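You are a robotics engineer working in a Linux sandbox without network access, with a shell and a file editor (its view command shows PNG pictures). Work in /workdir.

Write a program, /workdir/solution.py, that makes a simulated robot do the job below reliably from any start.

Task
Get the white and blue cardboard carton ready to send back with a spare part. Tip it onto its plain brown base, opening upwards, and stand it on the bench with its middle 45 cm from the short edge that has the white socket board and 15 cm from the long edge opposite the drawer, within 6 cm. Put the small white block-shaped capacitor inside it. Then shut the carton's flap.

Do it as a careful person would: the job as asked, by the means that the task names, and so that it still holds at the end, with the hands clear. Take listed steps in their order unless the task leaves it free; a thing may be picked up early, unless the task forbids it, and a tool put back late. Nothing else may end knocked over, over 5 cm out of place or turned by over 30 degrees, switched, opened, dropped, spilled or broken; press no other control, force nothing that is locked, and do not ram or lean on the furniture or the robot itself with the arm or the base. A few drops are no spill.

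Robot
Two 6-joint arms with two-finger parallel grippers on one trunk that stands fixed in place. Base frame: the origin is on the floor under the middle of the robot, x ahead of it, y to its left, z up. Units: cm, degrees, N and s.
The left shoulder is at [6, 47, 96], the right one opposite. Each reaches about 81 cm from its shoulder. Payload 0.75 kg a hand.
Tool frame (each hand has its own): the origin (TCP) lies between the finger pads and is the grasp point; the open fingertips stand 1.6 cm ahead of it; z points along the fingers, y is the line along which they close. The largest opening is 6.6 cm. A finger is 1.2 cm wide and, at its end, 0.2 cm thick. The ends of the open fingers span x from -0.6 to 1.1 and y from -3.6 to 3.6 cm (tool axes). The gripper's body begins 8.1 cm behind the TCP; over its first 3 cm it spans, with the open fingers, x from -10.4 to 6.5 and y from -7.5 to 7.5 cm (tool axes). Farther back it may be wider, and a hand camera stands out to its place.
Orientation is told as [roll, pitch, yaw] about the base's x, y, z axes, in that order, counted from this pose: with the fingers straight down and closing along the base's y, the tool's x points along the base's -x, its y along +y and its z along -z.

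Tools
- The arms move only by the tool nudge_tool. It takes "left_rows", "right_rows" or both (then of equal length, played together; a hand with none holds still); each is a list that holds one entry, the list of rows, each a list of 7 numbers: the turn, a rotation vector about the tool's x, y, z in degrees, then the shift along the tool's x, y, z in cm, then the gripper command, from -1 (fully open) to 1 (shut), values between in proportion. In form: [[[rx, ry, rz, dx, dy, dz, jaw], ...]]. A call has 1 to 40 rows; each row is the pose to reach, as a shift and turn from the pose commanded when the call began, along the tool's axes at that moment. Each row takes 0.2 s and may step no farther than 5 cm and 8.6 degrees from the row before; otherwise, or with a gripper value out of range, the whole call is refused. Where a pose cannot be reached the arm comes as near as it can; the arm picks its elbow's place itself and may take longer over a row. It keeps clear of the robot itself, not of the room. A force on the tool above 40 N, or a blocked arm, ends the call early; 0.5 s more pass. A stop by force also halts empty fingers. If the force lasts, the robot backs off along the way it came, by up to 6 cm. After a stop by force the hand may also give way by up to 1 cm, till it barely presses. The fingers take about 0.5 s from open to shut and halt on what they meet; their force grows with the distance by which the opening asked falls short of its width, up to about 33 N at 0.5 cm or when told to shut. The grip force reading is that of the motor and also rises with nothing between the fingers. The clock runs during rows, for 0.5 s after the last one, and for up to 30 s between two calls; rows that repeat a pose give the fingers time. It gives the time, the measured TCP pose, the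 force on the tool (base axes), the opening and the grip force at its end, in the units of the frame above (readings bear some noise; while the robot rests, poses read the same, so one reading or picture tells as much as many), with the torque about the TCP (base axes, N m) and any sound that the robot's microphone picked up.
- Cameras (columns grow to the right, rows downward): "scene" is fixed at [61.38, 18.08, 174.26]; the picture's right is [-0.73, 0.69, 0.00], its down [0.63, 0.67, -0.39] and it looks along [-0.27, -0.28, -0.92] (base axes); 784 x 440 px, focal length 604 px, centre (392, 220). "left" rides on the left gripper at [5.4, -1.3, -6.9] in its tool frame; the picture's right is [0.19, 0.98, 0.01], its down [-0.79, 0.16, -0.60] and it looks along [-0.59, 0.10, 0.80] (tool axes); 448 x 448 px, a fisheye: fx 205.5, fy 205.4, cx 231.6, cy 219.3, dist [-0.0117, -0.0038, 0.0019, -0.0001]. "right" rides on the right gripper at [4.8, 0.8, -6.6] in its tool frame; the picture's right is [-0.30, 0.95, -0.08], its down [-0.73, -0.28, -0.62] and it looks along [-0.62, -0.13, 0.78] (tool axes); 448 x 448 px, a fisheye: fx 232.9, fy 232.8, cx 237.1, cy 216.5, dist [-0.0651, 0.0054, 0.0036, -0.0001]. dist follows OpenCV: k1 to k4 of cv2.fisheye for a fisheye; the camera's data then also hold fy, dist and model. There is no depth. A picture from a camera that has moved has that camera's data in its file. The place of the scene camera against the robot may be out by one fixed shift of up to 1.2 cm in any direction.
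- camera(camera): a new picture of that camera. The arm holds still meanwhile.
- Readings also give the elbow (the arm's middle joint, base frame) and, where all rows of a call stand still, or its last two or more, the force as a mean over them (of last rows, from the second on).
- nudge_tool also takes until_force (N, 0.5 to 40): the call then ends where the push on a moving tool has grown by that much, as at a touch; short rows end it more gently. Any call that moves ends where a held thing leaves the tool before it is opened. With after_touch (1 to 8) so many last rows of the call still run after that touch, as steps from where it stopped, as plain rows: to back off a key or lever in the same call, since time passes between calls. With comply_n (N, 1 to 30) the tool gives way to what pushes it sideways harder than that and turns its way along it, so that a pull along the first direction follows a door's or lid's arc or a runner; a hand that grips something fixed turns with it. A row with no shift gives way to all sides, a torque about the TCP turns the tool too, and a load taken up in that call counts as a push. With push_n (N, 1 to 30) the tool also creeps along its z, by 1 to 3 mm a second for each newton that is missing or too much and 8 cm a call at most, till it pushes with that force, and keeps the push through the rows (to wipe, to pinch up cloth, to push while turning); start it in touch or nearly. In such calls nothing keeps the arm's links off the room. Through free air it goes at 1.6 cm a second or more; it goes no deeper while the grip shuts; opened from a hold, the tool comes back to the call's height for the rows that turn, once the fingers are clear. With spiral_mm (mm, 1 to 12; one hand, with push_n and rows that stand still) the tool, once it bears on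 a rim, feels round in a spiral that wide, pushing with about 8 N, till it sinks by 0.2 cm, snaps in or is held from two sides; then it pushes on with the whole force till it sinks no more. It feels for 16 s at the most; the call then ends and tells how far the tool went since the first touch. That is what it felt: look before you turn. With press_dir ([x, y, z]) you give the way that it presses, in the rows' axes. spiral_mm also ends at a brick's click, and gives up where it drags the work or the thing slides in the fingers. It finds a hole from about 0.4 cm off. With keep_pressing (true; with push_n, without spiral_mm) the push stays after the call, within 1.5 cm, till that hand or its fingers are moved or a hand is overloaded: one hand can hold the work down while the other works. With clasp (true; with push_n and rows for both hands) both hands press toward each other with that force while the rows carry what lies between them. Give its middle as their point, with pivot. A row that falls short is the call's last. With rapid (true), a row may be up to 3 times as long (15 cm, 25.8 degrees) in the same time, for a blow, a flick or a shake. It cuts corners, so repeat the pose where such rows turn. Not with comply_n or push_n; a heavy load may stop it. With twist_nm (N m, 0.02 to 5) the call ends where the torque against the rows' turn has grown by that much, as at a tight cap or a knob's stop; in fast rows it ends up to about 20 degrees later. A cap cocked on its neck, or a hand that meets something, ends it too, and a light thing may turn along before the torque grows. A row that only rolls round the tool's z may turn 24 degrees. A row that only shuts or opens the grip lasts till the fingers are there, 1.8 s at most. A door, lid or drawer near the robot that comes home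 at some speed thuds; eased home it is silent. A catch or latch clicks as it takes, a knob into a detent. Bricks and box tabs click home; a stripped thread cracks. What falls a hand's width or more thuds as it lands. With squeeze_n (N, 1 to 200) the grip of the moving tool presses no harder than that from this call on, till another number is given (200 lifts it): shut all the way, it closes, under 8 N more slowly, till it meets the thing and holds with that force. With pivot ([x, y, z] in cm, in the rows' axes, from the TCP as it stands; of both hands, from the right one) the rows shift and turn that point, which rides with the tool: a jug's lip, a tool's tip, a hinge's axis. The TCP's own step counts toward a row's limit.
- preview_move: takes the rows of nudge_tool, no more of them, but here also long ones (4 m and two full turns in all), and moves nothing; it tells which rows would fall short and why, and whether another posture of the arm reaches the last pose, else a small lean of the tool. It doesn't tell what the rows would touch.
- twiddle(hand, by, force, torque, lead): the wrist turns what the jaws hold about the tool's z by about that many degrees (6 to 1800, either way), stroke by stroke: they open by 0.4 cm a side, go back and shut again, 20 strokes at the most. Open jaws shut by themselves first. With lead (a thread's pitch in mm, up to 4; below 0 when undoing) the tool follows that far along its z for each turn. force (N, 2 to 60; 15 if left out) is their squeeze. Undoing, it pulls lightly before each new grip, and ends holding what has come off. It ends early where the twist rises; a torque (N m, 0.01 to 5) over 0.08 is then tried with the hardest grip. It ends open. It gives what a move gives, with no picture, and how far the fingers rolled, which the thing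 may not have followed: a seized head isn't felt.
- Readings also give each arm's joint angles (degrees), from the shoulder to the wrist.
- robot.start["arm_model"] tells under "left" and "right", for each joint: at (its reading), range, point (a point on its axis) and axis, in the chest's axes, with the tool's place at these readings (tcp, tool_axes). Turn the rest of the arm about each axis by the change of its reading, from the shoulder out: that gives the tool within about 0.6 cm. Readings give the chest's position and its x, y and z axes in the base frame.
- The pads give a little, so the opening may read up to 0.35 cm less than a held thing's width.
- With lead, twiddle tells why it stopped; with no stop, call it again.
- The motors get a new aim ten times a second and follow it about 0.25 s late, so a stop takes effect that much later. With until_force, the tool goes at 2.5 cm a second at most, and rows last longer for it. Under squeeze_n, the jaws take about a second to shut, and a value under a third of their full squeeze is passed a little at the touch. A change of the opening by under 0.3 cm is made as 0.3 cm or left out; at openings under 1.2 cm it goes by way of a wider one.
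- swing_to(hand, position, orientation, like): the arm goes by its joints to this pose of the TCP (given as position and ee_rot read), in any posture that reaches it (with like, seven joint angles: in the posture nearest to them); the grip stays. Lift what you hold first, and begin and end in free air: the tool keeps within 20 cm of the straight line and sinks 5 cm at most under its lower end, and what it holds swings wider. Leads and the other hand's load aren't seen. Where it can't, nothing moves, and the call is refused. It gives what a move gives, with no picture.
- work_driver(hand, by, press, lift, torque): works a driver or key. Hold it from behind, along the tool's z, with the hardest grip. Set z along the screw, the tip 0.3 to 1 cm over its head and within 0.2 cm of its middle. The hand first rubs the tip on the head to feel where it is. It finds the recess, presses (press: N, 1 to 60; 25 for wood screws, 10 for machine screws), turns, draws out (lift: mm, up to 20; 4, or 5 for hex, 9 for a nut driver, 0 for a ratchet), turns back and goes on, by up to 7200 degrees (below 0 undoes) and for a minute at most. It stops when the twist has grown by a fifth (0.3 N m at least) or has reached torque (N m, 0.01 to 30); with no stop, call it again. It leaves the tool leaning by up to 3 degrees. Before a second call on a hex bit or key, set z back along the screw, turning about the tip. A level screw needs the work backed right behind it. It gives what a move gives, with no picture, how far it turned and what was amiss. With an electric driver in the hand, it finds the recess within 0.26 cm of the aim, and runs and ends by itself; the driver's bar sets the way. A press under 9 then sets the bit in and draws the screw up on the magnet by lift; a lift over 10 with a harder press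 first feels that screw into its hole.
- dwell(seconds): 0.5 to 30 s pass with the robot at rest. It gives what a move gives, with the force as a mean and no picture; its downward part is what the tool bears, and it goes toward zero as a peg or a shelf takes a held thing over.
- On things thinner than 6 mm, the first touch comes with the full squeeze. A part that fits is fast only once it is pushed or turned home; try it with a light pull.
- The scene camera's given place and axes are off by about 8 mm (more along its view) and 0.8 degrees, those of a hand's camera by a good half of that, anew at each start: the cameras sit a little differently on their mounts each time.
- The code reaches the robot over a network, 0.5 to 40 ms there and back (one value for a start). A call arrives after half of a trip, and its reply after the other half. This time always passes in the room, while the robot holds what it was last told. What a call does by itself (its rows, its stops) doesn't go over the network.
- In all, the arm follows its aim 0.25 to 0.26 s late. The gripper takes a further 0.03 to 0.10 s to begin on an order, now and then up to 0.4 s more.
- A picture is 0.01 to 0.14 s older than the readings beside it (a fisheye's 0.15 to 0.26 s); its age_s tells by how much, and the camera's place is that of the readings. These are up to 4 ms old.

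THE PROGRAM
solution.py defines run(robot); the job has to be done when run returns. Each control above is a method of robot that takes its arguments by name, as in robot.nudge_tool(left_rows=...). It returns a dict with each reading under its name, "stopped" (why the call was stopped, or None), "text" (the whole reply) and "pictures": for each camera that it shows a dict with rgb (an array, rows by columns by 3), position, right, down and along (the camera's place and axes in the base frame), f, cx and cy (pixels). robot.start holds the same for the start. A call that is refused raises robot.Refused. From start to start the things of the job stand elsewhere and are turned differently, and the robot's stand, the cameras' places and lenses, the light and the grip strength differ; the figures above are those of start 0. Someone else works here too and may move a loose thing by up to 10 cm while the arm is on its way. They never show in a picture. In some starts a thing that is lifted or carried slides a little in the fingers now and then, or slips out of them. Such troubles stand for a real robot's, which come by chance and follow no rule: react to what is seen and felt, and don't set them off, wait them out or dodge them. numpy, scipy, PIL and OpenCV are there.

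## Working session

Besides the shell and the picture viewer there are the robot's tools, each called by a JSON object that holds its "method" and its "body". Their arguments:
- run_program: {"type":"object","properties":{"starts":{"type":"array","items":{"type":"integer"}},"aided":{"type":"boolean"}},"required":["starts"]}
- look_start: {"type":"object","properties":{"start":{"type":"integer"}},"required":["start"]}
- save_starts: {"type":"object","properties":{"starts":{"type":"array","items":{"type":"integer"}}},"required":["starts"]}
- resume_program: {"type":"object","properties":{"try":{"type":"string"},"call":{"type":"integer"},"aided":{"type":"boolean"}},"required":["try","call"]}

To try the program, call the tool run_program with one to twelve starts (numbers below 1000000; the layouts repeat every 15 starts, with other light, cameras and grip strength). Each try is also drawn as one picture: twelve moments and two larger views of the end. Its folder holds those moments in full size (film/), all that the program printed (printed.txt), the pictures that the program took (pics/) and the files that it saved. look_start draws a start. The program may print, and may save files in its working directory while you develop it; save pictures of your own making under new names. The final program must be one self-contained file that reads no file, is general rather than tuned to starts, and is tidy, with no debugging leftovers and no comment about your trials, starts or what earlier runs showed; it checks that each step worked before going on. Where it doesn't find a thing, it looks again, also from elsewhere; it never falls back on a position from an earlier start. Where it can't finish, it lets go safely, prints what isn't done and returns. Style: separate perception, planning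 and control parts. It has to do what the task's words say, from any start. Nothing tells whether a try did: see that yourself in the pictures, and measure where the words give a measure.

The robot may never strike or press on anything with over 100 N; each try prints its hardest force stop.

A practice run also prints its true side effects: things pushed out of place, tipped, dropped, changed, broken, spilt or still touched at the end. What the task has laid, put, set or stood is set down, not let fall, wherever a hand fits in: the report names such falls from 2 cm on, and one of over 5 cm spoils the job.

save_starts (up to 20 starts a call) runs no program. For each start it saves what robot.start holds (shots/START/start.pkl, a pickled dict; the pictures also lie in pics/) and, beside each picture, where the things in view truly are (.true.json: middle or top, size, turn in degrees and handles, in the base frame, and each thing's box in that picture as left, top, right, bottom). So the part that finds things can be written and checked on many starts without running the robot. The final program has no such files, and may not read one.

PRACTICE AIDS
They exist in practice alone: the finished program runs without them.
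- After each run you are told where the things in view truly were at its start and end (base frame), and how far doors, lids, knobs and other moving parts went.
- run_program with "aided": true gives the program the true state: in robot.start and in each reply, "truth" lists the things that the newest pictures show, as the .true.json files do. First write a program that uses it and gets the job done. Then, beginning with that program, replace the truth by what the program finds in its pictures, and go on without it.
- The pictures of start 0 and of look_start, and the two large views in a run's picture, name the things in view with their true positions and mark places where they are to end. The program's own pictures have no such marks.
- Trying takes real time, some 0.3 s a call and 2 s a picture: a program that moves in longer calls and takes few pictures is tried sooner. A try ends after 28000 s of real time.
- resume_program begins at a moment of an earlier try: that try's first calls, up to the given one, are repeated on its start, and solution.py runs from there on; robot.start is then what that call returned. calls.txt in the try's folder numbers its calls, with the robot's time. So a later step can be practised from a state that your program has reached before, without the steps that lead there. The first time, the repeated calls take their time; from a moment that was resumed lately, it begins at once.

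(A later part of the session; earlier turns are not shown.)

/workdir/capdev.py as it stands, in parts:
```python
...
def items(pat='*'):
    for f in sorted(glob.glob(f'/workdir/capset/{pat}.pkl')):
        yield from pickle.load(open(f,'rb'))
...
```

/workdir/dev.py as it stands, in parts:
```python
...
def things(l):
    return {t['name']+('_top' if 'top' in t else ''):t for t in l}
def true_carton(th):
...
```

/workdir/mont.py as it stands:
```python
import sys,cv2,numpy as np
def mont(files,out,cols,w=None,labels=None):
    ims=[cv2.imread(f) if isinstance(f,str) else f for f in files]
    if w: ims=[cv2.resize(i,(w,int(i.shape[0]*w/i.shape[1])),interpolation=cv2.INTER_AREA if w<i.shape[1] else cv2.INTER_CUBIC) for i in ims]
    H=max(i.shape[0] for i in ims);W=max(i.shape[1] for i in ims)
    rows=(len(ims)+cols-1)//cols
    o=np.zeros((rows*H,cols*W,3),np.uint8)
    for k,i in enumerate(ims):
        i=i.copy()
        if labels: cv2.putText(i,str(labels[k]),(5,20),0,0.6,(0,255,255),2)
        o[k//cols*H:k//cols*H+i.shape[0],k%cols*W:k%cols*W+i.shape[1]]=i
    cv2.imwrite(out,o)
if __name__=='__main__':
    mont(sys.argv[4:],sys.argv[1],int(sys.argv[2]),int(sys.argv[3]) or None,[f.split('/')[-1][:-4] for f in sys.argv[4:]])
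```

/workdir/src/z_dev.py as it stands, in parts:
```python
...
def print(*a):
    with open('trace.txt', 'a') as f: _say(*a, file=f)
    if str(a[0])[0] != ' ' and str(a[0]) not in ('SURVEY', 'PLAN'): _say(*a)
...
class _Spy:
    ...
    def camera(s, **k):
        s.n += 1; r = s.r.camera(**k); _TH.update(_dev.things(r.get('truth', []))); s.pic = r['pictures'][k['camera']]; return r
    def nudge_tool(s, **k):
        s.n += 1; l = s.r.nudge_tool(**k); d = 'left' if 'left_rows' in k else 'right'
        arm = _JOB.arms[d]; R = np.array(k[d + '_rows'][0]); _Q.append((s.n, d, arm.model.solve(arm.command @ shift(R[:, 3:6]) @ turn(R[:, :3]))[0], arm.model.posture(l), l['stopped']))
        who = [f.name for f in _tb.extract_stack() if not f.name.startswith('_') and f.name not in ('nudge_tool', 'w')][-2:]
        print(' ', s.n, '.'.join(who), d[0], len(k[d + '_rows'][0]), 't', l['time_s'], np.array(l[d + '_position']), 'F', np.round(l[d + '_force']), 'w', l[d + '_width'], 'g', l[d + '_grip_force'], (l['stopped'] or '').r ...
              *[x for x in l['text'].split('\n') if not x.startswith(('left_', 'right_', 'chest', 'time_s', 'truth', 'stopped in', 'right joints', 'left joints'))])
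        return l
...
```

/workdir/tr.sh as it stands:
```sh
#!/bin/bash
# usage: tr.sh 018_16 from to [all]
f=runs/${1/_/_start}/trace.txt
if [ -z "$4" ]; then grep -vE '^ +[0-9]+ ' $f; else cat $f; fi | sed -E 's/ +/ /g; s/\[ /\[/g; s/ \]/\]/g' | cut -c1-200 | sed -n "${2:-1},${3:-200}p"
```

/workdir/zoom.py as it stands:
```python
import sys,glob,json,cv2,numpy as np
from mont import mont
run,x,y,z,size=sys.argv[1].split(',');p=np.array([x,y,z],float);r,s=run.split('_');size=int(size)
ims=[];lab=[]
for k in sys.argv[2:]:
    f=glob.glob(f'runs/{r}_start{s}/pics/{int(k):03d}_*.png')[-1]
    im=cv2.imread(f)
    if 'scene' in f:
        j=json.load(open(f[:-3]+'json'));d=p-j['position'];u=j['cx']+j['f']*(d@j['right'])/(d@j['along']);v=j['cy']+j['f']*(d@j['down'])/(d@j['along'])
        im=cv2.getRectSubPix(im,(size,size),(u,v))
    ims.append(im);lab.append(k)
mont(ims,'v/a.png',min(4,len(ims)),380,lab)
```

```bash
cd /workdir && python zoom.py 041_2022,58,57,78,130 23 26 29 36; ./tr.sh 042_2022 1 70 a | cut -c1-170
```

```text
 1 go.swing l 9 t 2.5 [19.1 46.7 118.8] F [6. -2. 10.] w 6.59 g 0.0 
 2 go.swing r 7 t 4.5 [19.1 -46.8 118.8] F [6. 3. 11.] w 6.59 g 0.0 
PLAN take a look left 0.1 z [0.2 -0.4 -0.9]
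 4 go.swing l 18 t 11.7 [37.9 57.5 111.8] F [-10. -7. -8.] w 6.59 g 0.0 
 5 go.swing l 8 t 13.8 [49.2 65.2 102.6] F [-17. -10. -5.] w 6.59 g 0.2 
 refit 2 [100. 91. 100. 98.] [48.6 63.6 82.1] tilt 86.3 flap 88.1 | true low 76.4 tilt 88.3 flap 92.7 err [-1.2 -1.6 0.3][0.9 -0.1 -0.3] mis [1.2 -1.6 -0.6] [0.2 0.8 -0.3
 bench 2 (array([17.3, 67.2, 76.1]), np.float64(0.03))
PLAN take a look left 0.1 z [0.3 -0.1 -0.9]
 8 go.swing l 10 t 17.3 [47. 76.7 102.6] F [-12. -13. -6.] w 6.59 g 0.1 
 bench 3 (array([17.3, 67.2, 76.1]), np.float64(0.06))
 cap 3 0.67 False [86.7 62. 77.3] [0. 1. 0.] err [43.3 7.1 0.2] yaw 15 tilt 0
 10 go.swing l 19 t 26.9 [29.9 52.2 117.9] F [8. 4. 9.] w 6.59 g 0.0 
 11 go.swing l 11 t 29.7 [19. 47. 118.8] F [7. 2. 9.] w 6.59 g 0.1 
 cap 4 1.50 True [44.1 54.8 77.] [0. 0. 1.] err [0.6 -0. -0.] yaw 3 tilt 0
SURVEY 4 [48.6 63.6 82.1] tilt 86.2 flap 88.8 | true low 76.4 tilt 88.3 flap 92.7 err [-1.1 -1.8 0.1][0.9 -0.1 -0.3] bench 76.1 miss 18.5 cup [11. 21.] filled False
PLAN carry the carton left 1.8 z [-0.1 -0.3 -1.]
 13 approach_carton.grip l 3 t 35.4 [18.9 47. 118.8] F [6. 2. 9.] w 3.99 g 0.0 
 14 go.swing l 22 t 40.5 [54.2 47. 90.3] F [-26. 8. 5.] w 3.99 g 0.1 
 15 settle.glide l 3 t 41.6 [54.2 47.4 90.5] F [30. -11. -7.] w 3.99 g 0.1 
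 refit 6 [100. 99. 99. 99.] [48.6 63.7 82.1] tilt 86.3 flap 91.6 | true low 76.4 tilt 88.3 flap 92.7 err [-0.9 -1.9 0.2][0.9 -0. -0.3] mis [0.3 -2.2 -1.7] [1.2 0.3 -0.]
 18 settle.glide l 3 t 43.3 [53.4 48. 91.] F [1. 0. 0.] w 3.99 g 0.0 
 19 settle.glide l 3 t 44.5 [53.3 47.9 91.] F [-17. 6. 3.] w 3.99 g 0.0 
 20 settle.glide l 7 t 46.4 [51.1 51.6 89.7] F [26. -7. -9.] w 3.99 g 0.1 
 refit 8 [79. 88. 97. 89. 77. 88.] NONE mis [0.3 -2.2 -1.7] [1.2 0.3 -0.]
 23 close_in.glide l 7 t 49.0 [53.2 48.1 91.] F [-26. 8. 4.] w 3.99 g 0.0 
Setback: the carton is not where it was seen.
 25 go.swing l 21 t 57.0 [19.1 47. 118.6] F [6. -2. 12.] w 3.99 g 0.1 
 cap 10 1.71 True [44.2 54.7 77.] [0. 0. 1.] err [0.5 -0.3 -0.5] yaw 3 tilt 0
SURVEY 10 [45.7 68.1 81.6] tilt 86.5 flap 92.0 | true low 76.3 tilt 88.6 flap 90.4 err [-2.8 -0.2 0.][1.1 0.2 0.2] bench 76.1 miss 23.7 cup [11. 20.6] filled False
PLAN carry the carton left 1.6 z [-0.1 -0.3 -1.]
 27 go.swing l 24 t 67.2 [50.7 52.1 89.] F [-25. 5. 5.] w 3.99 g 0.1 
 28 settle.glide l 3 t 68.3 [50.9 52.1 89.5] F [-5. 1. -4.] w 3.99 g 0.1 
 refit 12 [100. 95. 99. 86.] [45.7 68.1 81.5] tilt 86.6 flap 92.0 | true low 76.3 tilt 88.6 flap 90.4 err [-2.3 -0.6 -0.1][1.1 0.2 0.1] mis [-1.3 -0.8 -2.2] [1.4 0.7 0.4]
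 31 settle.glide l 3 t 70.0 [50.9 51.9 89.5] F [23. -3. -7.] w 3.99 g 0.1 
 32 settle.glide l 3 t 71.1 [50.5 51.7 89.1] F [23. -6. -6.] w 3.99 g 0.1 
 33 settle.glide l 7 t 73.1 [48.1 55.3 87.8] F [22. -4. -9.] w 3.99 g 0.1 
 refit 14 [99. 88. 99. 66.] [45.7 68.1 81.5] tilt 86.6 flap 91.3 | true low 76.3 tilt 88.6 flap 90.4 err [-2.4 -0.5 -0.][1.1 0.2 0.1] mis [-1.8 -0.8 -2.6] [1.6 0.7 0.4]
 36 settle.glide l 7 t 75.5 [45.8 59. 87.1] F [20. -3. -9.] w 3.99 g 0.1 
 refit 16 [99. 79. 99. 51.] [45.8 68.1 81.5] tilt 86.5 flap 91.1 | true low 76.3 tilt 88.6 flap 90.4 err [-2.5 -0.5 0.][1.2 0.2 0.1] mis [-2. -0.8 -2.5] [1.7 0.8 0.2]
 39 settle.glide l 9 t 78.4 [42.1 63.3 86.7] F [17. -2. -10.] w 3.99 g 0.1 
 refit 18 [99. 47. 99. 35.] [45.8 68.1 81.5] tilt 86.5 flap 91.0 | true low 76.3 tilt 88.6 flap 90.4 err [-2.6 -0.5 -0.][1.2 0.2 0.1] mis [-1.9 -0.8 -2.2] [1.9 0.8 -0.1]
 42 pinch_card.grip l 3 t 80.2 [42.1 63.3 86.8] F [8. -0. -7.] w 0.65 g 2.2 
 43 pinch_card.grip l 3 t 82.0 [42.2 63.4 87.1] F [13. 0. -1.] w 0.34 g 4.0 
 44 pinch_card.grip l 3 t 88.0 [42.2 63.4 87.1] F [13. 1. -1.] w 0.34 g 3.6 
 45 stand_carton.glide l 7 t 89.9 [42.6 62.5 90.5] F [-4. 1. -9.] w 0.0 g 31.7 
 refit 20 [100. 50. 100. 50. 100. 38.] [47.3 67.5 86.5] tilt 76.2 flap 103.4 | true low 79.3 tilt 76.7 flap 105.8 err [-0.8 0.1 -0.3][1. 0.3 0.1] mis [-0.6 -0.2 -2.] [1.7
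 48 stand_carton.glide l 32 t 97.4 [56.5 52.3 84.5] F [-16. -2. 2.] w 0.0 g 31.9 
 refit 22 [63. 58. 100. 72. 100. 41.] [61.8 46.5 82.8] tilt 2.1 flap 107.3 | true low 79.1 tilt 2.4 flap 106.1 err [-0.3 -0.2 -0.7][1. -0.2 -0.] mis [1.9 -1.3 -2.3] [1.8 
 51 stand_carton.glide l 5 t 99.4 [56.7 54.4 82.9] F [-12. -2. 3.] w 0.0 g 32.4 
 refit 24 [100. 59. 100. 58. 100. 41.] [62. 48.6 81.2] tilt 1.0 flap 106.8 | true low 77.6 tilt 0.6 flap 106.1 err [0.7 -0.7 -0.][1.1 -0.2 -0.] mis [2.9 -1.6 -1.7] [1.8 -
 54 touch.glide l 3 t 101.0 [56.8 54.4 82.3] F [-9. -2. 4.] w 0.0 g 31.9 
 55 touch.glide l 3 t 102.2 [56.8 54.4 82.] F [-8. -2. 4.] w 0.0 g 32.3 
 56 touch.glide l 3 t 103.3 [56.8 54.4 81.7] F [-9. -3. 4.] w 0.0 g 32.4 
 57 touch.glide l 3 t 104.4 [56.9 54.4 81.5] F [-1. 0. 4.] w 0.0 g 32.2 
 58 touch.glide l 3 t 105.6 [57. 54.4 81.4] F [-9. -2. 10.] w 0.0 g 31.9 
 59 stand_carton.grip l 3 t 107.7 [57. 54.4 81.4] F [5. 1. 0.] w 4.01 g 0.0 
 60 leave_carton.glide l 8 t 109.9 [56.1 54.6 86.3] F [5. 1. -8.] w 4.01 g 0.1 
 61 go.glide l 4 t 111.3 [56. 54.6 88.3] F [-1. 1. -9.] w 4.01 g 0.1 
 62 go.swing l 18 t 115.6 [19.1 46.8 118.8] F [6. -2. 9.] w 4.01 g 0.0 
 cap 25 1.68 True [44.2 54.7 77.] [0. 0. 1.] err [0.4 -0.1 -0.1] yaw 3 tilt 0
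SURVEY 25 [62.3 48.6 79.5] tilt 0.1 flap 109.4 | true low 76.3 tilt 0.2 flap 107.2 err [0.2 -0.1 -0.4][1.2 -0.1 -0.3] bench 76.1 miss 2.1 cup [11. 20.2] filled False
 drop 0.8
 drop 616.4
 drop 0.8
PLAN take the capacitor left 0.0 z [-0. 0. -1.]
 64 go.swing l 17 t 122.4 [33. 50.1 107.3] F [1. -1. 6.] w 4.01 g 0.1 
 65 go.swing l 15 t 125.9 [41.8 55.4 90.] F [-13. -2. 1.] w 4.01 g 0.1 
 66 take_capacitor.grip l 3 t 127.9 [41.8 55.4 90.] F [4. 0. 2.] w 5.31 g 0.0 
 gauge 26 1.97 True [45.9 53.5 77.3] [0. 0. 1.] err [2. -1.3 0.2] yaw -0 tilt 0
 cap 26 1.97 True [45.9 53.5 77.3] [0. 0. 1.] err [2. -1.3 0.2] yaw -0 tilt 0
```

View /workdir/v/a.png

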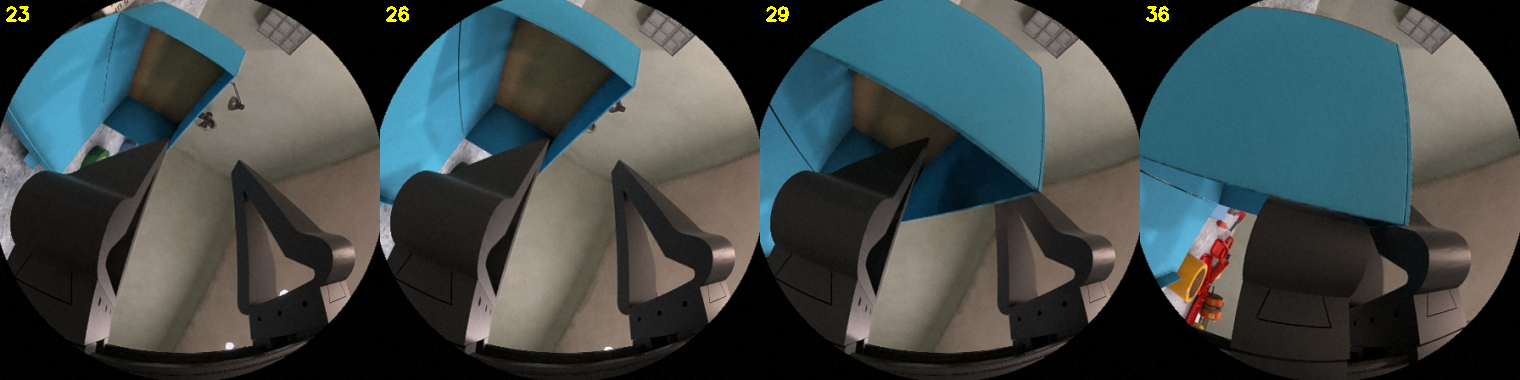

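```bash
cd /workdir && sed -n 1,480p src/e_plan.py
```

```text
# ======================================================================================
# Planning
# ======================================================================================
# Each planner tries many ways of doing its step and gives the cheapest. A cost of about 1 stands
# for one margin that is used up, and a step that costs more than AFFORDABLE is not attempted.

AFFORDABLE = 20.0
REGRIP_COST = 3.0
WALL_OPENING = 4.0          # between the fingers as they slip over a wall
CARRY_HEIGHT = 3.6
WIDE_FLAP = 115.0           # leaves the hand room inside the carton
HOVER = 9.0                 # the hand's camera takes its first look from this far back
PAD = np.array([0.35, 0.0, 0.8])


@dataclass
class Scene:
    """What is known of the work. The capacitor's pose is None while it is not known to lie on the bench."""
    bench: np.ndarray
    clutter: Clutter
    carton: Carton
    capacitor: np.ndarray = None
    filled: bool = False
    ruled_out: tuple = ()       # places where a close look showed no capacitor

    @property
    def height(self):
        return self.bench[2, 3]

    @property
    def goal(self):
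        return apply(self.bench, GOAL[None])[0]

    @property
    def lookouts(self):
        """Points on the bench from above which a hand's camera sees all of the work."""
        return apply(self.bench, GOAL + np.array([[-20.0, -5.0, 0.0], [10.0, 0.0, 0.0], [-10.0, 14.0, 0.0]]))

    @property
    def focus(self):
        """The point on the bench under the carton."""
        return np.r_[self.carton.centre[:2], self.height]

    @property
    def miss(self):
        return norm(self.focus - self.goal)

    def bears(self, carton):
        """Whether there is a carton, and it is on the bench."""
        return carton is not None and self.edge_distance(carton.centre[None])[0] > -2.0

    def rule_out_capacitor(self):
        self.ruled_out += (origin(self.capacitor),)
        self.capacitor = None

    def lowered(self, carton):
        return replace(carton, pose=raised(carton.pose, self.height - carton.corners[..., 2].min(-1)))

    def edge_distance(self, points):
        return apply(inverse(self.bench), points)[..., :2].min(-1)

    def ground_distance(self, points):
        return np.minimum(np.maximum(points[..., 2] - self.height, -self.edge_distance(points)),
                          box_distance(points, *TRUNK_PLATE) - 1.5)

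    def things_distance(self, points):
        nearest = self.clutter.distance(points)
        if self.capacitor is not None:
            nearest = np.minimum(nearest, capacitor_distance(apply(inverse(self.capacitor), points)))
        return nearest

    def distance(self, points):
        return np.min([self.ground_distance(points), self.things_distance(points), self.carton.distance(points)], 0)


def unexplored_scene(height, carton):
    """A scene that holds just the carton, on a bench without edges."""
    bench = shift([-500.0, -500.0, height])
    return Scene(bench, Clutter(bench), carton)


def penalty(margin, least, easy):
    """0 for a margin that is easy, 1 for the least that will do, and steeply more below that."""
    shortfall = np.maximum(easy - margin, 0.0) / (easy - least)
    return shortfall ** 2 + 10 * np.maximum(shortfall - 1, 0.0)


def clearance(distance, tool, balls):
    """The least distance between the balls, which ride on the tool, and an obstacle."""
    return (distance(apply(tool, balls[0])) - balls[1]).min(-1)


def behind_fingertips(balls, length):
    chosen = balls[0][:, 2] < FINGERTIP[2] - length
    return balls[0][chosen], balls[1][chosen]


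def strain(model, path):
    """How hard the arm finds it to pass through the tool poses, which run along the last stacked axis."""
    posture, spare = model.solve(model.as_read(path))
    room = np.minimum(posture - model.LOW, model.HIGH - posture)[..., [0, 1, 3, 4, 5]].min(-1)
    cost = penalty(spare, 0.0, 2.5) + penalty(room, 4.0, 16.0) + penalty(posture[..., 4], 12.0, 28.0)
    leap = np.abs(np.diff(posture, axis=-2)).max((-1, -2), initial=0.0)
    return cost.max(-1) + penalty(-leap, -90.0, -45.0)


def crowding(scene, model, path, opening):
    """How near the hand comes to the bench and to the things on it, other than the carton."""
    balls = model.hand_balls(opening)
    ground = clearance(scene.ground_distance, path, behind_fingertips(balls, 5.0))
    return (penalty(ground, 1.0, 3.0) + penalty(clearance(scene.things_distance, path, balls), 0.6, 2.5)).max(-1)


def grazing(model, carton, path, touch_from):
    """How near a shut hand comes to the card on its way there, and then with all but its fingertips."""
    centres, radii = model.hand_balls(0.0)
    gaps = carton.distance(apply(path, centres)) - radii
    return (penalty(gaps[..., :touch_from, :].min((-1, -2)), 0.6, 1.8)
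            + penalty(gaps[..., touch_from:, centres[:, 2] < FINGERTIP[2] - 5.0].min((-1, -2)), 0.3, 1.5))


def blindness(model, carton, tool, opening):
    """How little of the carton the hand's camera sees past the fingers."""
    centres, radii = (part[:4 * len(FINGER_BALLS)] for part in model.hand_balls(opening))
    rays = unit(apply(inverse(tool @ model.camera_mount), edge_points(carton)[::11]))
    covered = meets_balls(rays, apply(inverse(model.camera_mount), centres), radii + 0.2)
    return ramp((~covered & (angle_between(rays, Z) < 58.0)).mean(-1), 0.6, 0.15)


def cheapest(cost, count):
    return np.argsort(cost, axis=None)[:count]


def cheapest_of_each(kinds, cost, limit):
    """For each distinct row of `kinds`, the index of its cheapest entry, if that is under the limit."""
    order = np.argsort(cost)
    best = order[np.unique(kinds[order], axis=0, return_index=True)[1]]
    return best[cost[best] <= max(limit, cost.min())]


def best_plan(plans):
    return min(plans, key=lambda plan: plan.cost)


def leaning(about_y, about_x, spin):
    """A tool that points down, spun about its fingers and then leant over."""
    return turn(Y, about_y) @ turn(X, about_x) @ turn(Z, spin) @ POINTING_DOWN


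Plan = namedtuple("Plan", "cost model path")        # the path is told in the frame of the thing worked on
Options = namedtuple("Options", "cost paths")


def choose(scene, model, frame, options, opening):
    paths = frame @ options.paths
    cost = options.cost + strain(model, paths) + crowding(scene, model, paths, opening)
    return Plan(cost.min(), model, options.paths[cost.argmin()])


# ---- Swinging the flap with shut fingers ----

def sweep_options(model, start, end):
    """Paths in the carton's frame: far off, next to the flap, along its arc, and away from it again."""
    side = np.sign(start - end)
    along, pitch, lean, spin, follow = combinations(
        (-5, 0, 5), range(-20, 81, 20), (-70, -55, -40, -20, 0, 20, 40, 55, 70), range(0, 360, 45), (0.0, 0.3))
    flaps = np.r_[np.full(5, start), np.linspace(start, end, 7), end]
    gaps = np.r_[np.full(5, 3.0), np.full(7, 0.3), 3.0]
    carton = Carton(np.eye(4), flaps)
    tips = origin(carton.flap_pose @ shift(7.4 * X + side * gaps[:, None] * Z)) + along[:, None, None] * Y
    poses = leaning(pitch[:, None] - follow[:, None] * flaps, lean[:, None], spin[:, None])
    outward, _, normal = carton.flap_pose[0, :3, :3].T
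    backward = -poses[:, 0, :3, 2]
    past_the_edge = unit(backward - np.outer(backward @ normal, normal) + 0.3 * outward)
    tips[:, :5] += HOVER * np.linspace([1.0], [0.0], 5) * past_the_edge[:, None]
    paths = shift(tips) @ poses @ shift(-FINGERTIP)
    steepness = 90.0 - angle_between(poses[..., :3, 2], -side * carton.flap_pose[:, :3, 2])
    cost = grazing(model, carton, paths, 5) + penalty(steepness.min(-1), 0.0, 25.0)
    cost += 0.15 * np.abs(along) / 5 + 0.4 * (angle_between(paths[:, -2, :3, 2], -Z) / 60) ** 2
    cost += blindness(model, Carton(np.eye(4), start), paths[:, 0], 0.0)
    keep = np.flatnonzero(cost < cost.min() + 2.0)
    return Options(cost[keep], np.delete(paths[keep], [1, 2, 3], axis=1))


def plan_sweep(scene, models, end):
    return best_plan(choose(scene, model, scene.carton.pose, sweep_options(model, scene.carton.flap, end), 0.0)
                     for model in reaching(models, scene.focus))


# ---- Taking the capacitor and setting it down in the carton ----

SQUARE_LOAD = shift(PAD) @ POINTING_DOWN
RELEASE = 1.0               # the fingers open by this much to let the capacitor go


def load_extremes(load):
    """The held capacitor's corners and its stiff lead, which may be at either end unless the print was seen."""
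    ends = (1,) if load[2, 2] < -0.5 else (1, -1)
    return apply(load, np.vstack([box_corners(CAPACITOR_HALF)] + [end * CAPACITOR_LEAD for end in ends]))


def drop_options(model, flap, load=SQUARE_LOAD, opening=2 * CAPACITOR_HALF[1]):
    """Paths in the carton's frame from above the rim down to the floor; `load` is the capacitor's pose in the hand."""
    x, y, pitch, lean, spin, gap = combinations(
        range(-2, 3), range(-3, 4), (-10, 0, 10, 18, 26, 34), range(-24, 25, 8),
        (*range(-40, 41, 20), *range(140, 221, 20)), (0.2, 1.0))
    balls = model.hand_balls(opening + RELEASE - 0.3)
    corners = capacitor_corners(load)
    poses = shift(x[:, None] * X + y[:, None] * Y) @ leaning(pitch, lean, spin)
    lowest = apply(poses, np.concatenate([corners, balls[0][:4] + 0.3 * Z]))[..., 2].min(-1)
    poses = raised(poses, -CARTON_HALF[2] + 0.2 + gap - lowest)
    carton = Carton(np.eye(4), flap)
    cost = penalty(clearance(carton.distance, poses, behind_fingertips(balls, 2.5)), 0.3, 1.6)
    cost += penalty((CARTON_HALF - np.abs(apply(poses, load_extremes(load))))[..., :2].min((-1, -2)), 0.5, 1.8)
    cost += 0.4 * gap + 0.01 * (x ** 2 + y ** 2)
    keep = cheapest_of_each(np.column_stack([pitch, lean, spin, np.sign(y)]), cost, 3.0)
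    paths = raised(poses[keep, None], np.array([2 * CARTON_HALF[2] + 1.8, 4.0, 0.0]))
    return Options(cost[keep] + penalty(clearance(carton.distance, paths[:, :2], balls), 0.5, 2.0).max(-1), paths)


def plan_drop(scene, model, *held):
    return choose(scene, model, scene.carton.pose, drop_options(model, scene.carton.flap, *held), 3.0)


Pick = namedtuple("Pick", "cost model path opening")
# Whether the fingers close on the capacitor's ends, by how much they are wider than it before, and the cost.
CAPACITOR_GRIPS = ((False, 3.0, 0.0), (False, 1.8, 0.6), (True, 2.9, 1.8))


def pick_options(scene, model, lengthwise, play, extra):
    """Paths in the capacitor's frame: far off, just above it, and down with the fingertips on the bench.
    Their costs leave the carton out. Gives them and the fingers' opening."""
    rotation = scene.capacitor[:3, :3]
    upright = np.abs(rotation[2]).argmax()
    axis = np.delete(np.arange(3), upright)[0 if lengthwise else 1]
    opening = 2 * CAPACITOR_HALF[axis] + play
    pitch, lean, spin, skew = combinations(range(-60, 61, 10), range(-18, 19, 6), (0, 180), range(-24, 25, 12))
    across = np.degrees(np.arctan2(-rotation[0, axis], rotation[1, axis]))
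    poses = shift(origin(scene.capacitor)) @ turn(Z, across + skew) @ leaning(pitch, lean, spin) @ shift(-PAD)
    poses = raised(poses, scene.height - clearance(lambda points: points[..., 2], poses, model.hand_balls(opening)))
    above = raised(poses, 3.5)
    paths = np.stack([backed(above, HOVER), above, poses], 1)
    upper_bite = 2 * CAPACITOR_HALF[upright] - (opening - play / 2) * np.abs(poses[:, 2, 1])
    cost = extra + 0.8 * (pitch / 45) ** 2 + (lean / 16) ** 2 + 0.4 * (skew / 12) ** 2 + penalty(upper_bite, 0.5, 1.0)
    cost += 0.35 * (poses[:, :3, 0] @ rotation[:, 0] < 0)       # so that the lead ends up where there is room
    cost += strain(model, paths) + crowding(replace(scene, capacitor=None), model, paths, opening)
    return Options(cost, inverse(scene.capacitor) @ paths), opening


def hemming(model, carton, capacitor, paths, opening):
    """How much the carton is in the way of the hand, and of its camera's sight, on paths to the capacitor."""
    sight = origin(paths @ model.camera_mount)[..., None, :] * np.linspace([0.2], [0.9], 8)
    return (penalty(clearance(carton.distance, capacitor @ paths, model.hand_balls(opening)), 0.6, 2.5)
            + ramp(carton.distance(apply(capacitor, sight)).min(-1), 1.8, 0.6)).max(-1)


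def plan_pick(scene, model, tool=None):
    """With the pose of a tool that is already near, the path keeps to about its orientation."""
    picks = []
    for grip in CAPACITOR_GRIPS:
        (cost, paths), opening = pick_options(scene, model, *grip)
        cost += hemming(model, scene.carton, scene.capacitor, paths, opening)
        if tool is not None:
            cost += (norm(difference(tool, scene.capacitor @ paths[:, 0])[0]) / 18) ** 2
        picks.append(Pick(cost.min(), model, paths[cost.argmin()], opening))
    return best_plan(picks)


def hindrance(scene, model, poses):
    """For each of these poses of the carton, how much more it costs to take the capacitor than without a carton."""
    if scene.capacitor is None:
        return np.zeros(len(poses))
    (cost, paths), opening = pick_options(scene, model, *CAPACITOR_GRIPS[0])
    some = cheapest(cost, 60)
    carton = Carton(np.eye(4), max(scene.carton.flap, WIDE_FLAP))
    hemmed = hemming(model, carton, (inverse(poses) @ scene.capacitor)[:, None, None], paths[some], opening)
    return (cost[some] + hemmed).min(-1) - cost.min()


def plan_lift(scene, model, tool):
    """The tool pose at the end of a straight lift that takes the load away from the bench's edge and the carton."""
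    aside, inward, rise, lean = combinations(range(-6, 7, 3), range(0, 10, 3), [4.0], (0, 12, 24))
    offsets = np.column_stack([aside, inward, rise]) @ scene.bench[:3, :3].T
    turns = lean[:, None] * unit(np.cross(tool[:3, 2], origin(tool) - model.shoulder))      # which ease the reach
    progress = np.linspace([0.25], [1.0], 4)
    paths = nudged(tool, turns[:, None] * progress, offsets[:, None] * progress)
    cost = 0.03 * norm(offsets) + 0.005 * lean + 1.5 * ramp(scene.edge_distance(origin(paths[:, -1])), 10.0, 0.0)
    cost += 2 * penalty(clearance(scene.carton.distance, paths, model.hand_balls(3.0)), 0.0, 5.0).mean(-1)
    return choose(scene, model, np.eye(4), Options(cost, paths), 3.0).path[-1]


# ---- Carrying the carton by a wall ----

# Where along the front wall and the two end walls the fingers may take hold, by each wall's heading.
WALL_PLACES = {-90: (-4.5, -2.2, 0.0, 2.2, 4.5), 0: (-1.2, 0.0, 1.2, 2.2), 180: (-2.2, -1.2, 0.0, 1.2)}


def wall_grips(play=(-12, 0, 12)):
    """Tool poses in the carton's frame as the fingers close on a wall, aslant by the angles in `play`;
    the same once the carton has turned to lie flat against the pads; and a cost for each."""
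    grips, holds, costs = [], [], []
    for heading, places in WALL_PLACES.items():
        wall = turn(Z, heading)
        along, depth, pitch, spin, tip, twist = combinations(places, (1.9, 2.7), range(-60, 61, 15), (0, 180),
                                                             play, play)
        pinch = wall @ shift(along[:, None] * X + (np.abs(wall[:3, 1]) @ CARTON_HALF - 0.1) * Y
                             + (CARTON_HALF[2] - depth)[:, None] * Z)
        hand = leaning(pitch, 0.0, spin) @ shift(-PAD)
        grips.append(pinch @ turn(X, tip) @ turn(Z, twist) @ hand)
        holds.append(pinch @ hand)
        costs.append(0.4 * (2.7 - depth) + 0.3 * (pitch / 60) ** 2 + 0.35 * (tip ** 2 + twist ** 2) / 12 ** 2)
    return np.concatenate(grips), np.concatenate(holds), np.concatenate(costs)


def entry_path(grip):
    """The way onto a wall, in the carton's frame: far off, just outside the rim, half way, and there."""
    outward = unit(Z - grip[..., :3, 2])
    outward = outward / outward[..., 2:]
    outside = shift(5.5 * outward) @ grip
    return np.stack([backed(outside, HOVER), outside, shift(2.7 * outward) @ grip, grip], -3)


def brushing(model, carton, entries):
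    return penalty(clearance(carton.distance, entries, model.hand_balls(WALL_OPENING)), 0.5, 1.8).max(-1)


def carry_path(scene, carton, target):
    """The carton's poses from just after the lift to just above the target. It turns once it is under way."""
    rotation_vector, offset = (part[..., None, :] for part in difference(carton.pose, target))
    progress = np.linspace(0.06, 1.0, 9)[:, None]
    poses = nudged(carton.pose[..., None, :, :], rotation_vector * ramp(progress, 0.2, 1.0), offset * progress)
    return raised(scene.lowered(Carton(poses, carton.flap)).pose, CARRY_HEIGHT)


def outline(carton):
    return np.concatenate([carton.corners, apply(carton.pose, EDGE_POINTS[~EDGE_ON_FLAP][::4]),
                           apply(carton.flap_pose, EDGE_POINTS[EDGE_ON_FLAP][::4])], -2)


def footing(scene, poses):
    """How badly the carton would stand at these upright poses."""
    floor = np.column_stack(combinations(np.linspace(-1, 1, 5), np.linspace(-1, 1, 7), [-1])) * CARTON_HALF
    floor = apply(poses, floor)
    cost = penalty(scene.edge_distance(floor).min(-1), 1.0, 4.0)
    cost += 2 * penalty(scene.things_distance(floor).min(-1), 1.0, 4.5)
    return cost + 0.5 * ramp(scene.clutter.plan_distance("unseen", floor), 2.0, -2.0).mean(-1)


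def upright_poses(scene, spots):
    """The carton standing on each of these spots of the bench's frame, turned every way."""
    spot, yaw = combinations(range(len(spots)), range(0, 360, 15))
    return scene.bench @ shift(np.array(spots)[spot.astype(int)] + CARTON_HALF[2] * Z) @ turn(Z, yaw)


def goal_stands(scene, models):
    """Poses of the carton about the goal, with how much more than at the best one the rest of the job costs."""
    poses = upright_poses(scene, [GOAL] + [GOAL + radius * turn(Z, heading)[:3, 0]
                                           for radius, heading in product((2.0, 3.6), range(0, 360, 45))])
    cost = footing(scene, poses) + 0.8 * (norm((origin(poses) - scene.goal)[:, :2]) / 3.6) ** 2
    if scene.capacitor is not None:
        apart = norm((outline(Carton(poses, WIDE_FLAP)) - origin(scene.capacitor))[..., :2]).min(-1)
        cost += 1.5 * ramp(apart, 10.0, 3.0) ** 2
    filling, shutting, flap = [], [], max(scene.carton.flap, WIDE_FLAP)
    for model in reaching(models, scene.goal):
        for costs, options, moments in ((filling, drop_options(model, flap), [2]),
                                        (shutting, sweep_options(model, flap, 0.0), [1, 5, 8])):
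            some = np.argsort(options.cost)[::max(len(options.cost) // 120, 1)]
            paths = poses[:, None, None] @ options.paths[some][:, moments]
            costs.append((options.cost[some] + strain(model, paths)).min(-1))
        filling[-1] += np.minimum(hindrance(scene, model, poses), 4.0)
    cost += np.min(filling, 0) + np.min(shutting, 0)
    return Options(cost - cost.min(), poses)


def halfway_stands(scene, models):
    """Poses of the carton on its way to the goal, with what it costs to take it up from there again."""
    here = apply(inverse(scene.bench), scene.focus[None])[0]
    poses = upright_poses(scene, [here + part * (GOAL - here) + aside * Y
                                  for part, aside in product((0.3, 0.45, 0.6, 0.75), (-8, -5, -2, 1, 4))])
    grips, _, grip_costs = wall_grips(play=(0,))
    regrips = []
    for model in reaching(models, scene.goal):
        cost = grip_costs + brushing(model, Carton(np.eye(4), scene.carton.flap), entry_path(grips))
        some = cheapest(cost, 150)
        ends = np.stack([poses, shift((scene.goal - origin(poses)) * (1, 1, 0)) @ poses], 1)
        regrips.append((cost[some] + strain(model, ends[:, None] @ grips[some, None])).min(-1))
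    return Options(REGRIP_COST + footing(scene, poses) + np.min(regrips, 0), poses)


def onward_cost(scene, models):
    """What the harder of filling and shutting costs with the carton where it stands."""
    if scene.filled:
        return plan_sweep(scene, models, 0.0).cost
    scene = replace(scene, carton=replace(scene.carton, flap=max(scene.carton.flap, WIDE_FLAP)), capacitor=None)
    return max(plan_sweep(scene, models, 0.0).cost, best_plan(plan_drop(scene, model) for model in models).cost)


def reaching(models, point):
    """The arms that stand a chance of reaching the point; at least the nearer one."""
    nearest = min(norm(model.shoulder - point) for model in models)
    return [model for model in models if norm(model.shoulder - point) <= max(nearest, 82.0)]


Carry = namedtuple("Carry", "cost model path hold target")


def plan_carry(scene, models):
    """Carries the carton to the goal or, where that is too hard at one go, part of the way."""
    def carry_to(stands):
        return best_plan(_plan_carry_with(scene, model, stands) for model in reaching(models, scene.carton.centre))

    direct = carry_to(goal_stands(scene, models))
    if direct.cost < 2 * REGRIP_COST:
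        return direct
    return best_plan([direct, carry_to(halfway_stands(scene, models))])


def whipping(scene, pinched, pads):
    """How near the carton may swing to its neighbours as the pads turn it flat against them."""
    def closeness(poses):
        return ramp(scene.things_distance(outline(replace(scene.carton, pose=poses))), 2.0, -2.0) ** 2

    after = np.maximum(*(closeness(shift(pads) @ turn(Z, doubt) @ shift(-pads) @ pinched) for doubt in (-3.0, 3.0)))
    return 24 * np.maximum(after - closeness(scene.carton.pose), 0.0).max(-1)


def _plan_carry_with(scene, model, stands):
    carton = scene.carton
    grips, holds, cost = wall_grips()
    entries = carton.pose @ entry_path(grips)
    pinched = carton.pose @ grips @ inverse(holds)
    jammed = carton.corners[:8, 2].min() - Carton(pinched, carton.flap).corners[:, :8, 2].min(-1)
    hand_body = behind_fingertips(model.hand_balls(0.0), 9.0)
    cost += strain(model, entries[:, 1:]) + crowding(scene, model, entries, WALL_OPENING)
    cost += brushing(model, carton, entries) + 0.5 * np.maximum(jammed, 0)
    cost += penalty(clearance(carton.distance, carton.pose @ holds, hand_body), 0.5, 1.5)
    cost += blindness(model, carton, entries[:, 0], WALL_OPENING) + whipping(scene, pinched, origin(entries[:, -1]))

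    grip, stand = combinations(cheapest(cost, 120), cheapest(stands.cost, 200)).astype(int)
    ends = stands.paths[stand, None] @ entry_path(holds)[grip][:, 1::2]
    cost = cost[grip] + stands.cost[stand] + strain(model, ends)
    cost += 0.6 * (norm(difference(carton.pose, stands.paths)[0])[stand] / 120) ** 2
    keep = cheapest(cost, 300)
    grip, stand, cost = grip[keep], stand[keep], cost[keep] + crowding(scene, model, ends[keep], WALL_OPENING)

    carried = carry_path(scene, Carton(pinched[grip], carton.flap), stands.paths[stand])
    tools = carried @ holds[grip, None]
    cost += 0.5 * strain(model, tools) + crowding(scene, model, tools, 0.0)
    cost += ramp(scene.things_distance(outline(Carton(carried, carton.flap))).min(-1), 1.7, -1.0).sum(-1) * 3
    best = cost.argmin()
    return Carry(cost[best], model, entry_path(grips[grip[best]]), holds[grip[best]], stands.paths[stand[best]])


def plan_push(scene, models):
    """A path in the carton's frame that slides it toward the goal: far off, by a wall, and through."""
    miss = apply(inverse(scene.carton.pose), scene.goal[None])[0, :2]
    axis = np.abs(miss).argmax()
    way = np.sign(miss[axis]) * np.eye(3)[axis]
    poses = leaning(*combinations(range(-60, 61, 15), range(-60, 61, 15), range(0, 360, 45)))
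    tips = np.outer(np.array([-2.5, -2.5, -0.4, abs(miss[axis]) - 1.4]) - CARTON_HALF[axis], way)
    paths = shift(tips + np.outer([HOVER, -0.5, -0.5, -0.5], Z)) @ poses[:, None] @ shift(-FINGERTIP)
    carton = Carton(np.eye(4), scene.carton.flap)
    costs = (grazing(model, carton, paths[:, :3], 2) + blindness(model, carton, paths[:, 0], 0.0) for model in models)
    return best_plan(choose(scene, model, scene.carton.pose, Options(cost, paths), 0.0)
                     for model, cost in zip(models, costs))


# ---- Getting from one place to another ----

def plan_look(scene, models, point, distance, wanted_slant, shunned):
    """A tool pose from which the hand's camera sees the point, a little ahead of the fingers,
    and from another side than from the shunned places."""
    heading, slant, spin = combinations(range(0, 360, 20), (5, 15, 25, 35, 45), range(0, 360, 20))
    cameras = backed(shift(point) @ turn(Z, heading) @ leaning(slant, 0.0, spin), distance) @ turn(X, -15.0)
    outlook = ((slant - wanted_slant) / 20) ** 2
    for place in shunned:
        outlook += 3 * ramp(angle_between(unit(origin(cameras) - point), unit(place - point)), 30.0, 10.0)
    plans = []
```

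```bash
cd /workdir && sed -n '/^class Arm/,$p' src/f_control.py | sed -n '/def grip/,$p' | head -70; cat > solution.py <<'E'
import sys; sys.path.insert(0,'/workdir')
import numpy as np, dev
def run(robot):
    r=robot.camera(camera='scene'); T=dev.things(r['truth'])
    c,R,f=dev.true_carton(T); print(np.round(c,1),np.round(R,2).tolist(),f, {k:(v['centre']) for k,v in T.items() if 'tin' in k}, [robot.start.get('left_'+k) for k in ('position','ee_rot','width','grip_force')])
E
```

```text
    def grip(self, opening, squeeze=FULL_SQUEEZE):
        jaw = 1.0 - 2.0 * min(opening / FULL_OPENING, 1.0)
        if jaw != self.jaw:
            self.jaw = jaw
            self._play(np.array([self.command] * 3), squeeze_n=squeeze)

    def pinch_card(self):
        """Shuts the fingers by steps, so that they whip the card round less."""
        for opening in (0.7, 0.3):
            with suppress(Setback):         # the robot takes card that turns between the pads for lost
                self.grip(opening)
        self.grip(0.0)
```

{"method": "resume_program", "body": {"try": "041_start2022", "call": 26, "aided": true}}

```text
start 2022: the program ran to its end; ended at 50 s after 1 calls; force stops 0; side effects: torch box is still touched; picture: runs/043_start2022/film.png
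truly, at the start (base frame, cm): torch carton middle [47.7, 63.7, 82.4], turned 61.0 degrees; bench back strip top [77.0, 34.8, 76.4], turned 141.0 degrees; fan capacitor middle [42.6, 54.9, 77.3], turned -15.0 degrees; torch carton top [45.4, 66.0, 82.3], turned 61.0 degrees; carton flap middle [53.8, 56.9, 77.5], turned to 92.7 degrees (shut 0.0, open 150.0)
truly, at the end (base frame, cm): torch carton middle [47.9, 63.5, 82.4], turned 102.0 degrees; bench back strip top [77.0, 34.8, 76.4], turned 141.0 degrees; fan capacitor middle [42.6, 54.9, 77.3], turned -15.0 degrees; torch carton top [45.4, 65.7, 82.1], turned 102.0 degrees; carton flap middle [54.8, 57.0, 78.1], turned to 94.3 degrees (shut 0.0, open 150.0); plastic cup middle [38.2, 75.8, 80.9], turned 90.0 degrees; insulating tape middle [62.6, 68.1, 77.3], turned 141.0 degrees; spirit pad tin middle [67.2, 59.7, 77.3], turned -176.0 degrees; fan rotor middle [62.3, 84.4, 78.1], turned -174.0 degrees; tape roll middle [81.7, 66.7, 78.7], turned 160.0 degrees; iron plug middle [54.3, 102.9, 80.6], turned 141.0 degrees; red screwdriver middle [85.6, 88.8, 77.2], turned 42.0 degrees
truly, parts that move: carton flap turns from 0 (shut) to 150 (open) degrees: 92.7 at the start, 92.7 to 94.3 on the way, 94.3 at the end
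[47.9 63.5 82.4] [[-0.03, -0.66, 0.75], [0.14, -0.75, -0.65], [0.99, 0.09, 0.12]] 94.3 {'insulating tape': [62.6, 68.1, 77.3], 'spirit pad tin': [67.2, 59.7, 77.3]} [[46.63, 61.4, 87.88], [79.2, -11.8, 20.5], 0.61, 0.3]
```

{"method": "resume_program", "body": {"try": "041_start2022", "call": 27, "aided": true}}

```text
start 2022: the program ran to its end; ended at 51 s after 1 calls; force stops 0; side effects: torch box is still touched; picture: runs/044_start2022/film.png
truly, at the start (base frame, cm): torch carton middle [47.7, 63.7, 82.4], turned 61.0 degrees; bench back strip top [77.0, 34.8, 76.4], turned 141.0 degrees; fan capacitor middle [42.6, 54.9, 77.3], turned -15.0 degrees; torch carton top [45.4, 66.0, 82.3], turned 61.0 degrees; carton flap middle [53.8, 56.9, 77.5], turned to 92.7 degrees (shut 0.0, open 150.0)
truly, at the end (base frame, cm): torch carton middle [48.5, 63.3, 82.7], turned 124.0 degrees; bench back strip top [77.0, 34.8, 76.4], turned 141.0 degrees; fan capacitor middle [42.6, 54.9, 77.3], turned -15.0 degrees; torch carton top [46.0, 65.4, 82.1], turned 124.0 degrees; carton flap middle [55.8, 56.9, 78.5], turned to 99.6 degrees (shut 0.0, open 150.0); plastic cup middle [38.2, 75.8, 80.9], turned 90.0 degrees; insulating tape middle [62.6, 68.1, 77.3], turned 141.0 degrees; spirit pad tin middle [67.4, 59.7, 77.3], turned -176.0 degrees; fan rotor middle [62.3, 84.4, 78.1], turned -174.0 degrees; tape roll middle [81.7, 66.7, 78.7], turned 160.0 degrees; red screwdriver middle [85.6, 88.8, 77.2], turned 42.0 degrees
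truly, parts that move: carton flap turns from 0 (shut) to 150 (open) degrees: 92.7 at the start, 92.7 to 99.6 on the way, 99.6 at the end
[48.5 63.3 82.7] [[-0.1, -0.64, 0.76], [0.15, -0.76, -0.63], [0.98, 0.05, 0.18]] 99.6 {'insulating tape': [62.6, 68.1, 77.3], 'spirit pad tin': [67.4, 59.7, 77.3]} [[46.63, 61.4, 87.88], [79.2, -11.8, 20.5], 0.29, 1.5]
```

{"method": "resume_program", "body": {"try": "041_start2022", "call": 28, "aided": true}}

```text
start 2022: the program ran to its end; ended at 53 s after 1 calls; force stops 0; side effects: spirit tin was pushed out of place; torch box is still touched; picture: runs/045_start2022/film.png
truly, at the start (base frame, cm): torch carton middle [47.7, 63.7, 82.4], turned 61.0 degrees; bench back strip top [77.0, 34.8, 76.4], turned 141.0 degrees; fan capacitor middle [42.6, 54.9, 77.3], turned -15.0 degrees; torch carton top [45.4, 66.0, 82.3], turned 61.0 degrees; carton flap middle [53.8, 56.9, 77.5], turned to 92.7 degrees (shut 0.0, open 150.0)
truly, at the end (base frame, cm): torch carton middle [49.1, 63.5, 83.1], turned 156.0 degrees; bench back strip top [77.0, 34.8, 76.4], turned 141.0 degrees; fan capacitor middle [42.6, 54.9, 77.3], turned -15.0 degrees; torch carton top [46.7, 65.6, 82.2], turned 156.0 degrees; carton flap middle [57.2, 57.5, 78.5], turned to 112.7 degrees (shut 0.0, open 150.0); plastic cup middle [38.2, 75.8, 80.9], turned 90.0 degrees; insulating tape middle [62.6, 68.1, 77.3], turned 141.0 degrees; spirit pad tin middle [73.3, 59.3, 77.3], turned 165.0 degrees; fan rotor middle [62.3, 84.4, 78.1], turned -174.0 degrees; tape roll middle [81.7, 66.7, 78.7], turned 160.0 degrees; red screwdriver middle [85.6, 88.8, 77.2], turned 42.0 degrees
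truly, parts that move: carton flap turns from 0 (shut) to 150 (open) degrees: 92.7 at the start, 92.7 to 112.7 on the way, 112.7 at the end
[49.1 63.5 83.1] [[-0.25, -0.62, 0.74], [0.11, -0.78, -0.61], [0.96, -0.07, 0.27]] 112.7 {'insulating tape': [62.6, 68.1, 77.3], 'spirit pad tin': [73.3, 59.3, 77.3]} [[46.63, 61.4, 87.89], [79.2, -11.8, 20.5], 0.0, 32.1]
```

```bash
cd /workdir && sed -n '1,200p' src/f_control.py; cat > probe_t.py <<'E'
import sys; sys.path.insert(0,'/workdir')
import numpy as np, dev
def run(robot):
    for w,s in STEPS:
        l=robot.nudge_tool(left_rows=[[[0,0,0,0,0,0,1-2*w/6.6]]*3],squeeze_n=s)
        r=robot.camera(camera='scene'); T=dev.things(r['truth'])
        c,R,f=dev.true_carton(T); print(w,s,l['time_s'],l['left_width'],l['left_grip_force'],l['stopped'],np.round(c,1),np.round(R[:,2],2).tolist(),f, T.get('spirit pad tin',{}).get('centre'))
E
(cat probe_t.py; echo "STEPS=[(0,2),(0,6),(0,200)]") > solution.py
```

```text
# ======================================================================================
# Control
# ======================================================================================

SHOULDER = np.eye(6)[1]     # the joint that lowers the arm


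class Setback(Exception):
    """A step went wrong; a fresh look and another try may mend it."""


class Arm:
    """Moves one arm. Its methods take tool poses as the scene camera sees them."""

    MOST_ROWS, MOST_TURN = 40, 100.0        # in one call
    FAST, STEADY, SLOW = (3.3, 6.5), (1.5, 4.0), (0.8, 3.0)     # cm and degrees a row
    SHOULDER_DRAG = 1.0                     # degrees by which friction holds the shoulder back as it rises or sinks
    TOUCH_STEP = 0.3
    FULL_SQUEEZE, GENTLE_SQUEEZE = 200.0, 12.0

    def __init__(self, robot, side):
        self.robot = robot
        self.side = side
        self.readings = robot.start
        self.command = self.read_pose
        self.jaw = -1.0
        self.drag = 0.0
        shoulder = (np.array(robot.start["chest position"])
                    + np.array(robot.start["arm_model"][side]["point"][1]) @ np.array(robot.start["chest axes"]))
        self.model = ArmModel(side, shoulder, inverse(self.read_pose) @ camera_pose(robot.start["pictures"][side]))

    @property
    def read_pose(self):
        roll, pitch, yaw = self.readings[self.side + "_ee_rot"]
        orientation = turn(Z, yaw) @ turn(Y, pitch) @ turn(X, roll) @ POINTING_DOWN
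        return shift(self.readings[self.side + "_position"]) @ orientation

    @property
    def pose(self):
        return self.model.as_seen(self.read_pose)

    @property
    def posture(self):
        return self.model.posture(self.readings)

    @property
    def opening(self):
        return self.readings[self.side + "_width"]

    @property
    def is_loaded(self):
        return self.jaw == 1.0 and self.opening > 1.0

    @property
    def lost_load(self):
        return "left the tool" in (self.readings["stopped"] or "")

    @property
    def upward_force(self):
        return self.readings[self.side + "_force"][2]

    def balls(self):
        """Centres and radii of balls that fill the arm and the hand as they stand."""
        links, link_radii = self.model.arm_balls(self.posture)
        hand, hand_radii = self.model.hand_balls(self.opening)
        return np.vstack([links, apply(self.pose, hand)]), np.r_[link_radii, hand_radii]

    def _play(self, commands, **settings):
        while len(commands):
            rotation_vectors, offsets = difference(np.eye(4), inverse(self.command) @ commands[:self.MOST_ROWS])
            count = max(int(np.cumprod(norm(rotation_vectors) < self.MOST_TURN).sum()), 1)
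            rows = np.column_stack([rotation_vectors, offsets, np.full(len(offsets), self.jaw)])[:count]
            try:
                self.readings = self.robot.nudge_tool(**{self.side + "_rows": [rows.tolist()]}, **settings)
            except self.robot.Refused as refusal:
                raise Setback(f"a move was refused: {refusal}") from refusal
            self.command, commands = commands[count - 1], commands[count:]
            rotation_vector, offset = difference(self.read_pose, self.command)
            if self.readings["stopped"] or norm(offset) > 4.5 or norm(rotation_vector) > 12.0:
                self.command, self.drag = self.read_pose, 0.0
                raise Setback(self.readings["stopped"] or "the arm fell short of its aim")

    def _move(self, postures):
        """Plays postures that begin with the present command, with a lead that makes up for the shoulder's drag."""
        drags = [self.drag]
        for step in np.diff(postures[:, 1]):
            drags.append(np.clip(drags[-1] + np.clip(8 * step, -0.8, 0.8), -self.SHOULDER_DRAG, self.SHOULDER_DRAG))
        postures[:, 1] += np.array(drags) - self.drag
        self.drag = drags[-1]
        self._play(self.model.tool_pose(np.vstack([postures[1:], postures[-1]])))

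    def _paced(self, postures_at, pace):
        """Postures along a way from fraction 0 to 1, with the tool's steps no longer than the pace allows."""
        count = 2
        while count < 600:
            postures = postures_at(np.linspace(0.0, 1.0, count + 1)[:, None])
            poses = self.model.tool_pose(postures)
            rotation_vectors, offsets = difference(poses[:-1], poses[1:])
            excess = max(norm(offsets).max() / pace[0], norm(rotation_vectors).max() / pace[1])
            if excess <= 1.0:
                return postures[1:]
            count = max(count + 1, int(count * excess))
        raise Setback("the arm cannot follow that way smoothly")

    def swing(self, route, pace=FAST):
        """Goes through postures by turning the joints evenly."""
        route = [self.model.solve(self.command)[0], *(route + self.drag * SHOULDER)]
        self._move(np.vstack([route[0]] + [self._paced(lambda fraction: a + (b - a) * fraction, pace)
                                           for a, b in zip(route, route[1:]) if np.abs(b - a).max() > 0.01]))

    def glide(self, poses, pace=STEADY):
        """Goes through poses on straight lines. The commands lead by as much as the soft joints now trail."""
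        def postures(aims):
            return self.model.solve(np.array([self.model.within_reach(aim) for aim in aims]))[0]

        lead = difference(self.read_pose, self.command)
        aims = [self.command] + [nudged(self.model.as_read(pose), *lead) for pose in poses]
        self._move(np.vstack([postures(aims[:1])] + [self._paced(lambda fraction: postures(blend(a, b, fraction)), pace)
                                                     for a, b in zip(aims, aims[1:])]))

    def settle(self, pose, tries=2):
        """Goes slowly to a pose nearby, and works off what friction leaves between the tool and it."""
        for _ in range(tries):
            if norm(origin(pose) - origin(self.pose)) > 0.35:
                self.glide([pose], self.SLOW)

    def touch(self, pose, beyond, force=4.0):
        """Steps down to the pose, and at most `beyond` farther, till something bears that much more than friction."""
        self.glide([raised(pose, min(1.0, self.pose[2, 3] - pose[2, 3] - self.TOUCH_STEP))], self.SLOW)
        friction = np.clip(self.upward_force, 4.0, 13.0)
        for _ in range(12):
            if self.upward_force > friction + force or self.pose[2, 3] < pose[2, 3] - beyond:
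                break
            self.glide([raised(self.pose, -self.TOUCH_STEP)], self.SLOW)

    def ease_off(self):
        """Raises the shoulder's aim till the tool just lifts from what it has touched."""
        height = self.pose[2, 3]
        for _ in range(8):
            if self.pose[2, 3] < height + 0.08:
                self.drag = max(self.drag - 0.5, -self.SHOULDER_DRAG)
                self._play(self.model.tool_pose(np.array([self.model.solve(self.command)[0] - 0.5 * SHOULDER] * 2)))

    def grip(self, opening, squeeze=FULL_SQUEEZE):
        jaw = 1.0 - 2.0 * min(opening / FULL_OPENING, 1.0)
        if jaw != self.jaw:
            self.jaw = jaw
            self._play(np.array([self.command] * 3), squeeze_n=squeeze)

    def pinch_card(self):
        """Shuts the fingers by steps, so that they whip the card round less."""
        for opening in (0.7, 0.3):
            with suppress(Setback):         # the robot takes card that turns between the pads for lost
                self.grip(opening)
        self.grip(0.0)
```

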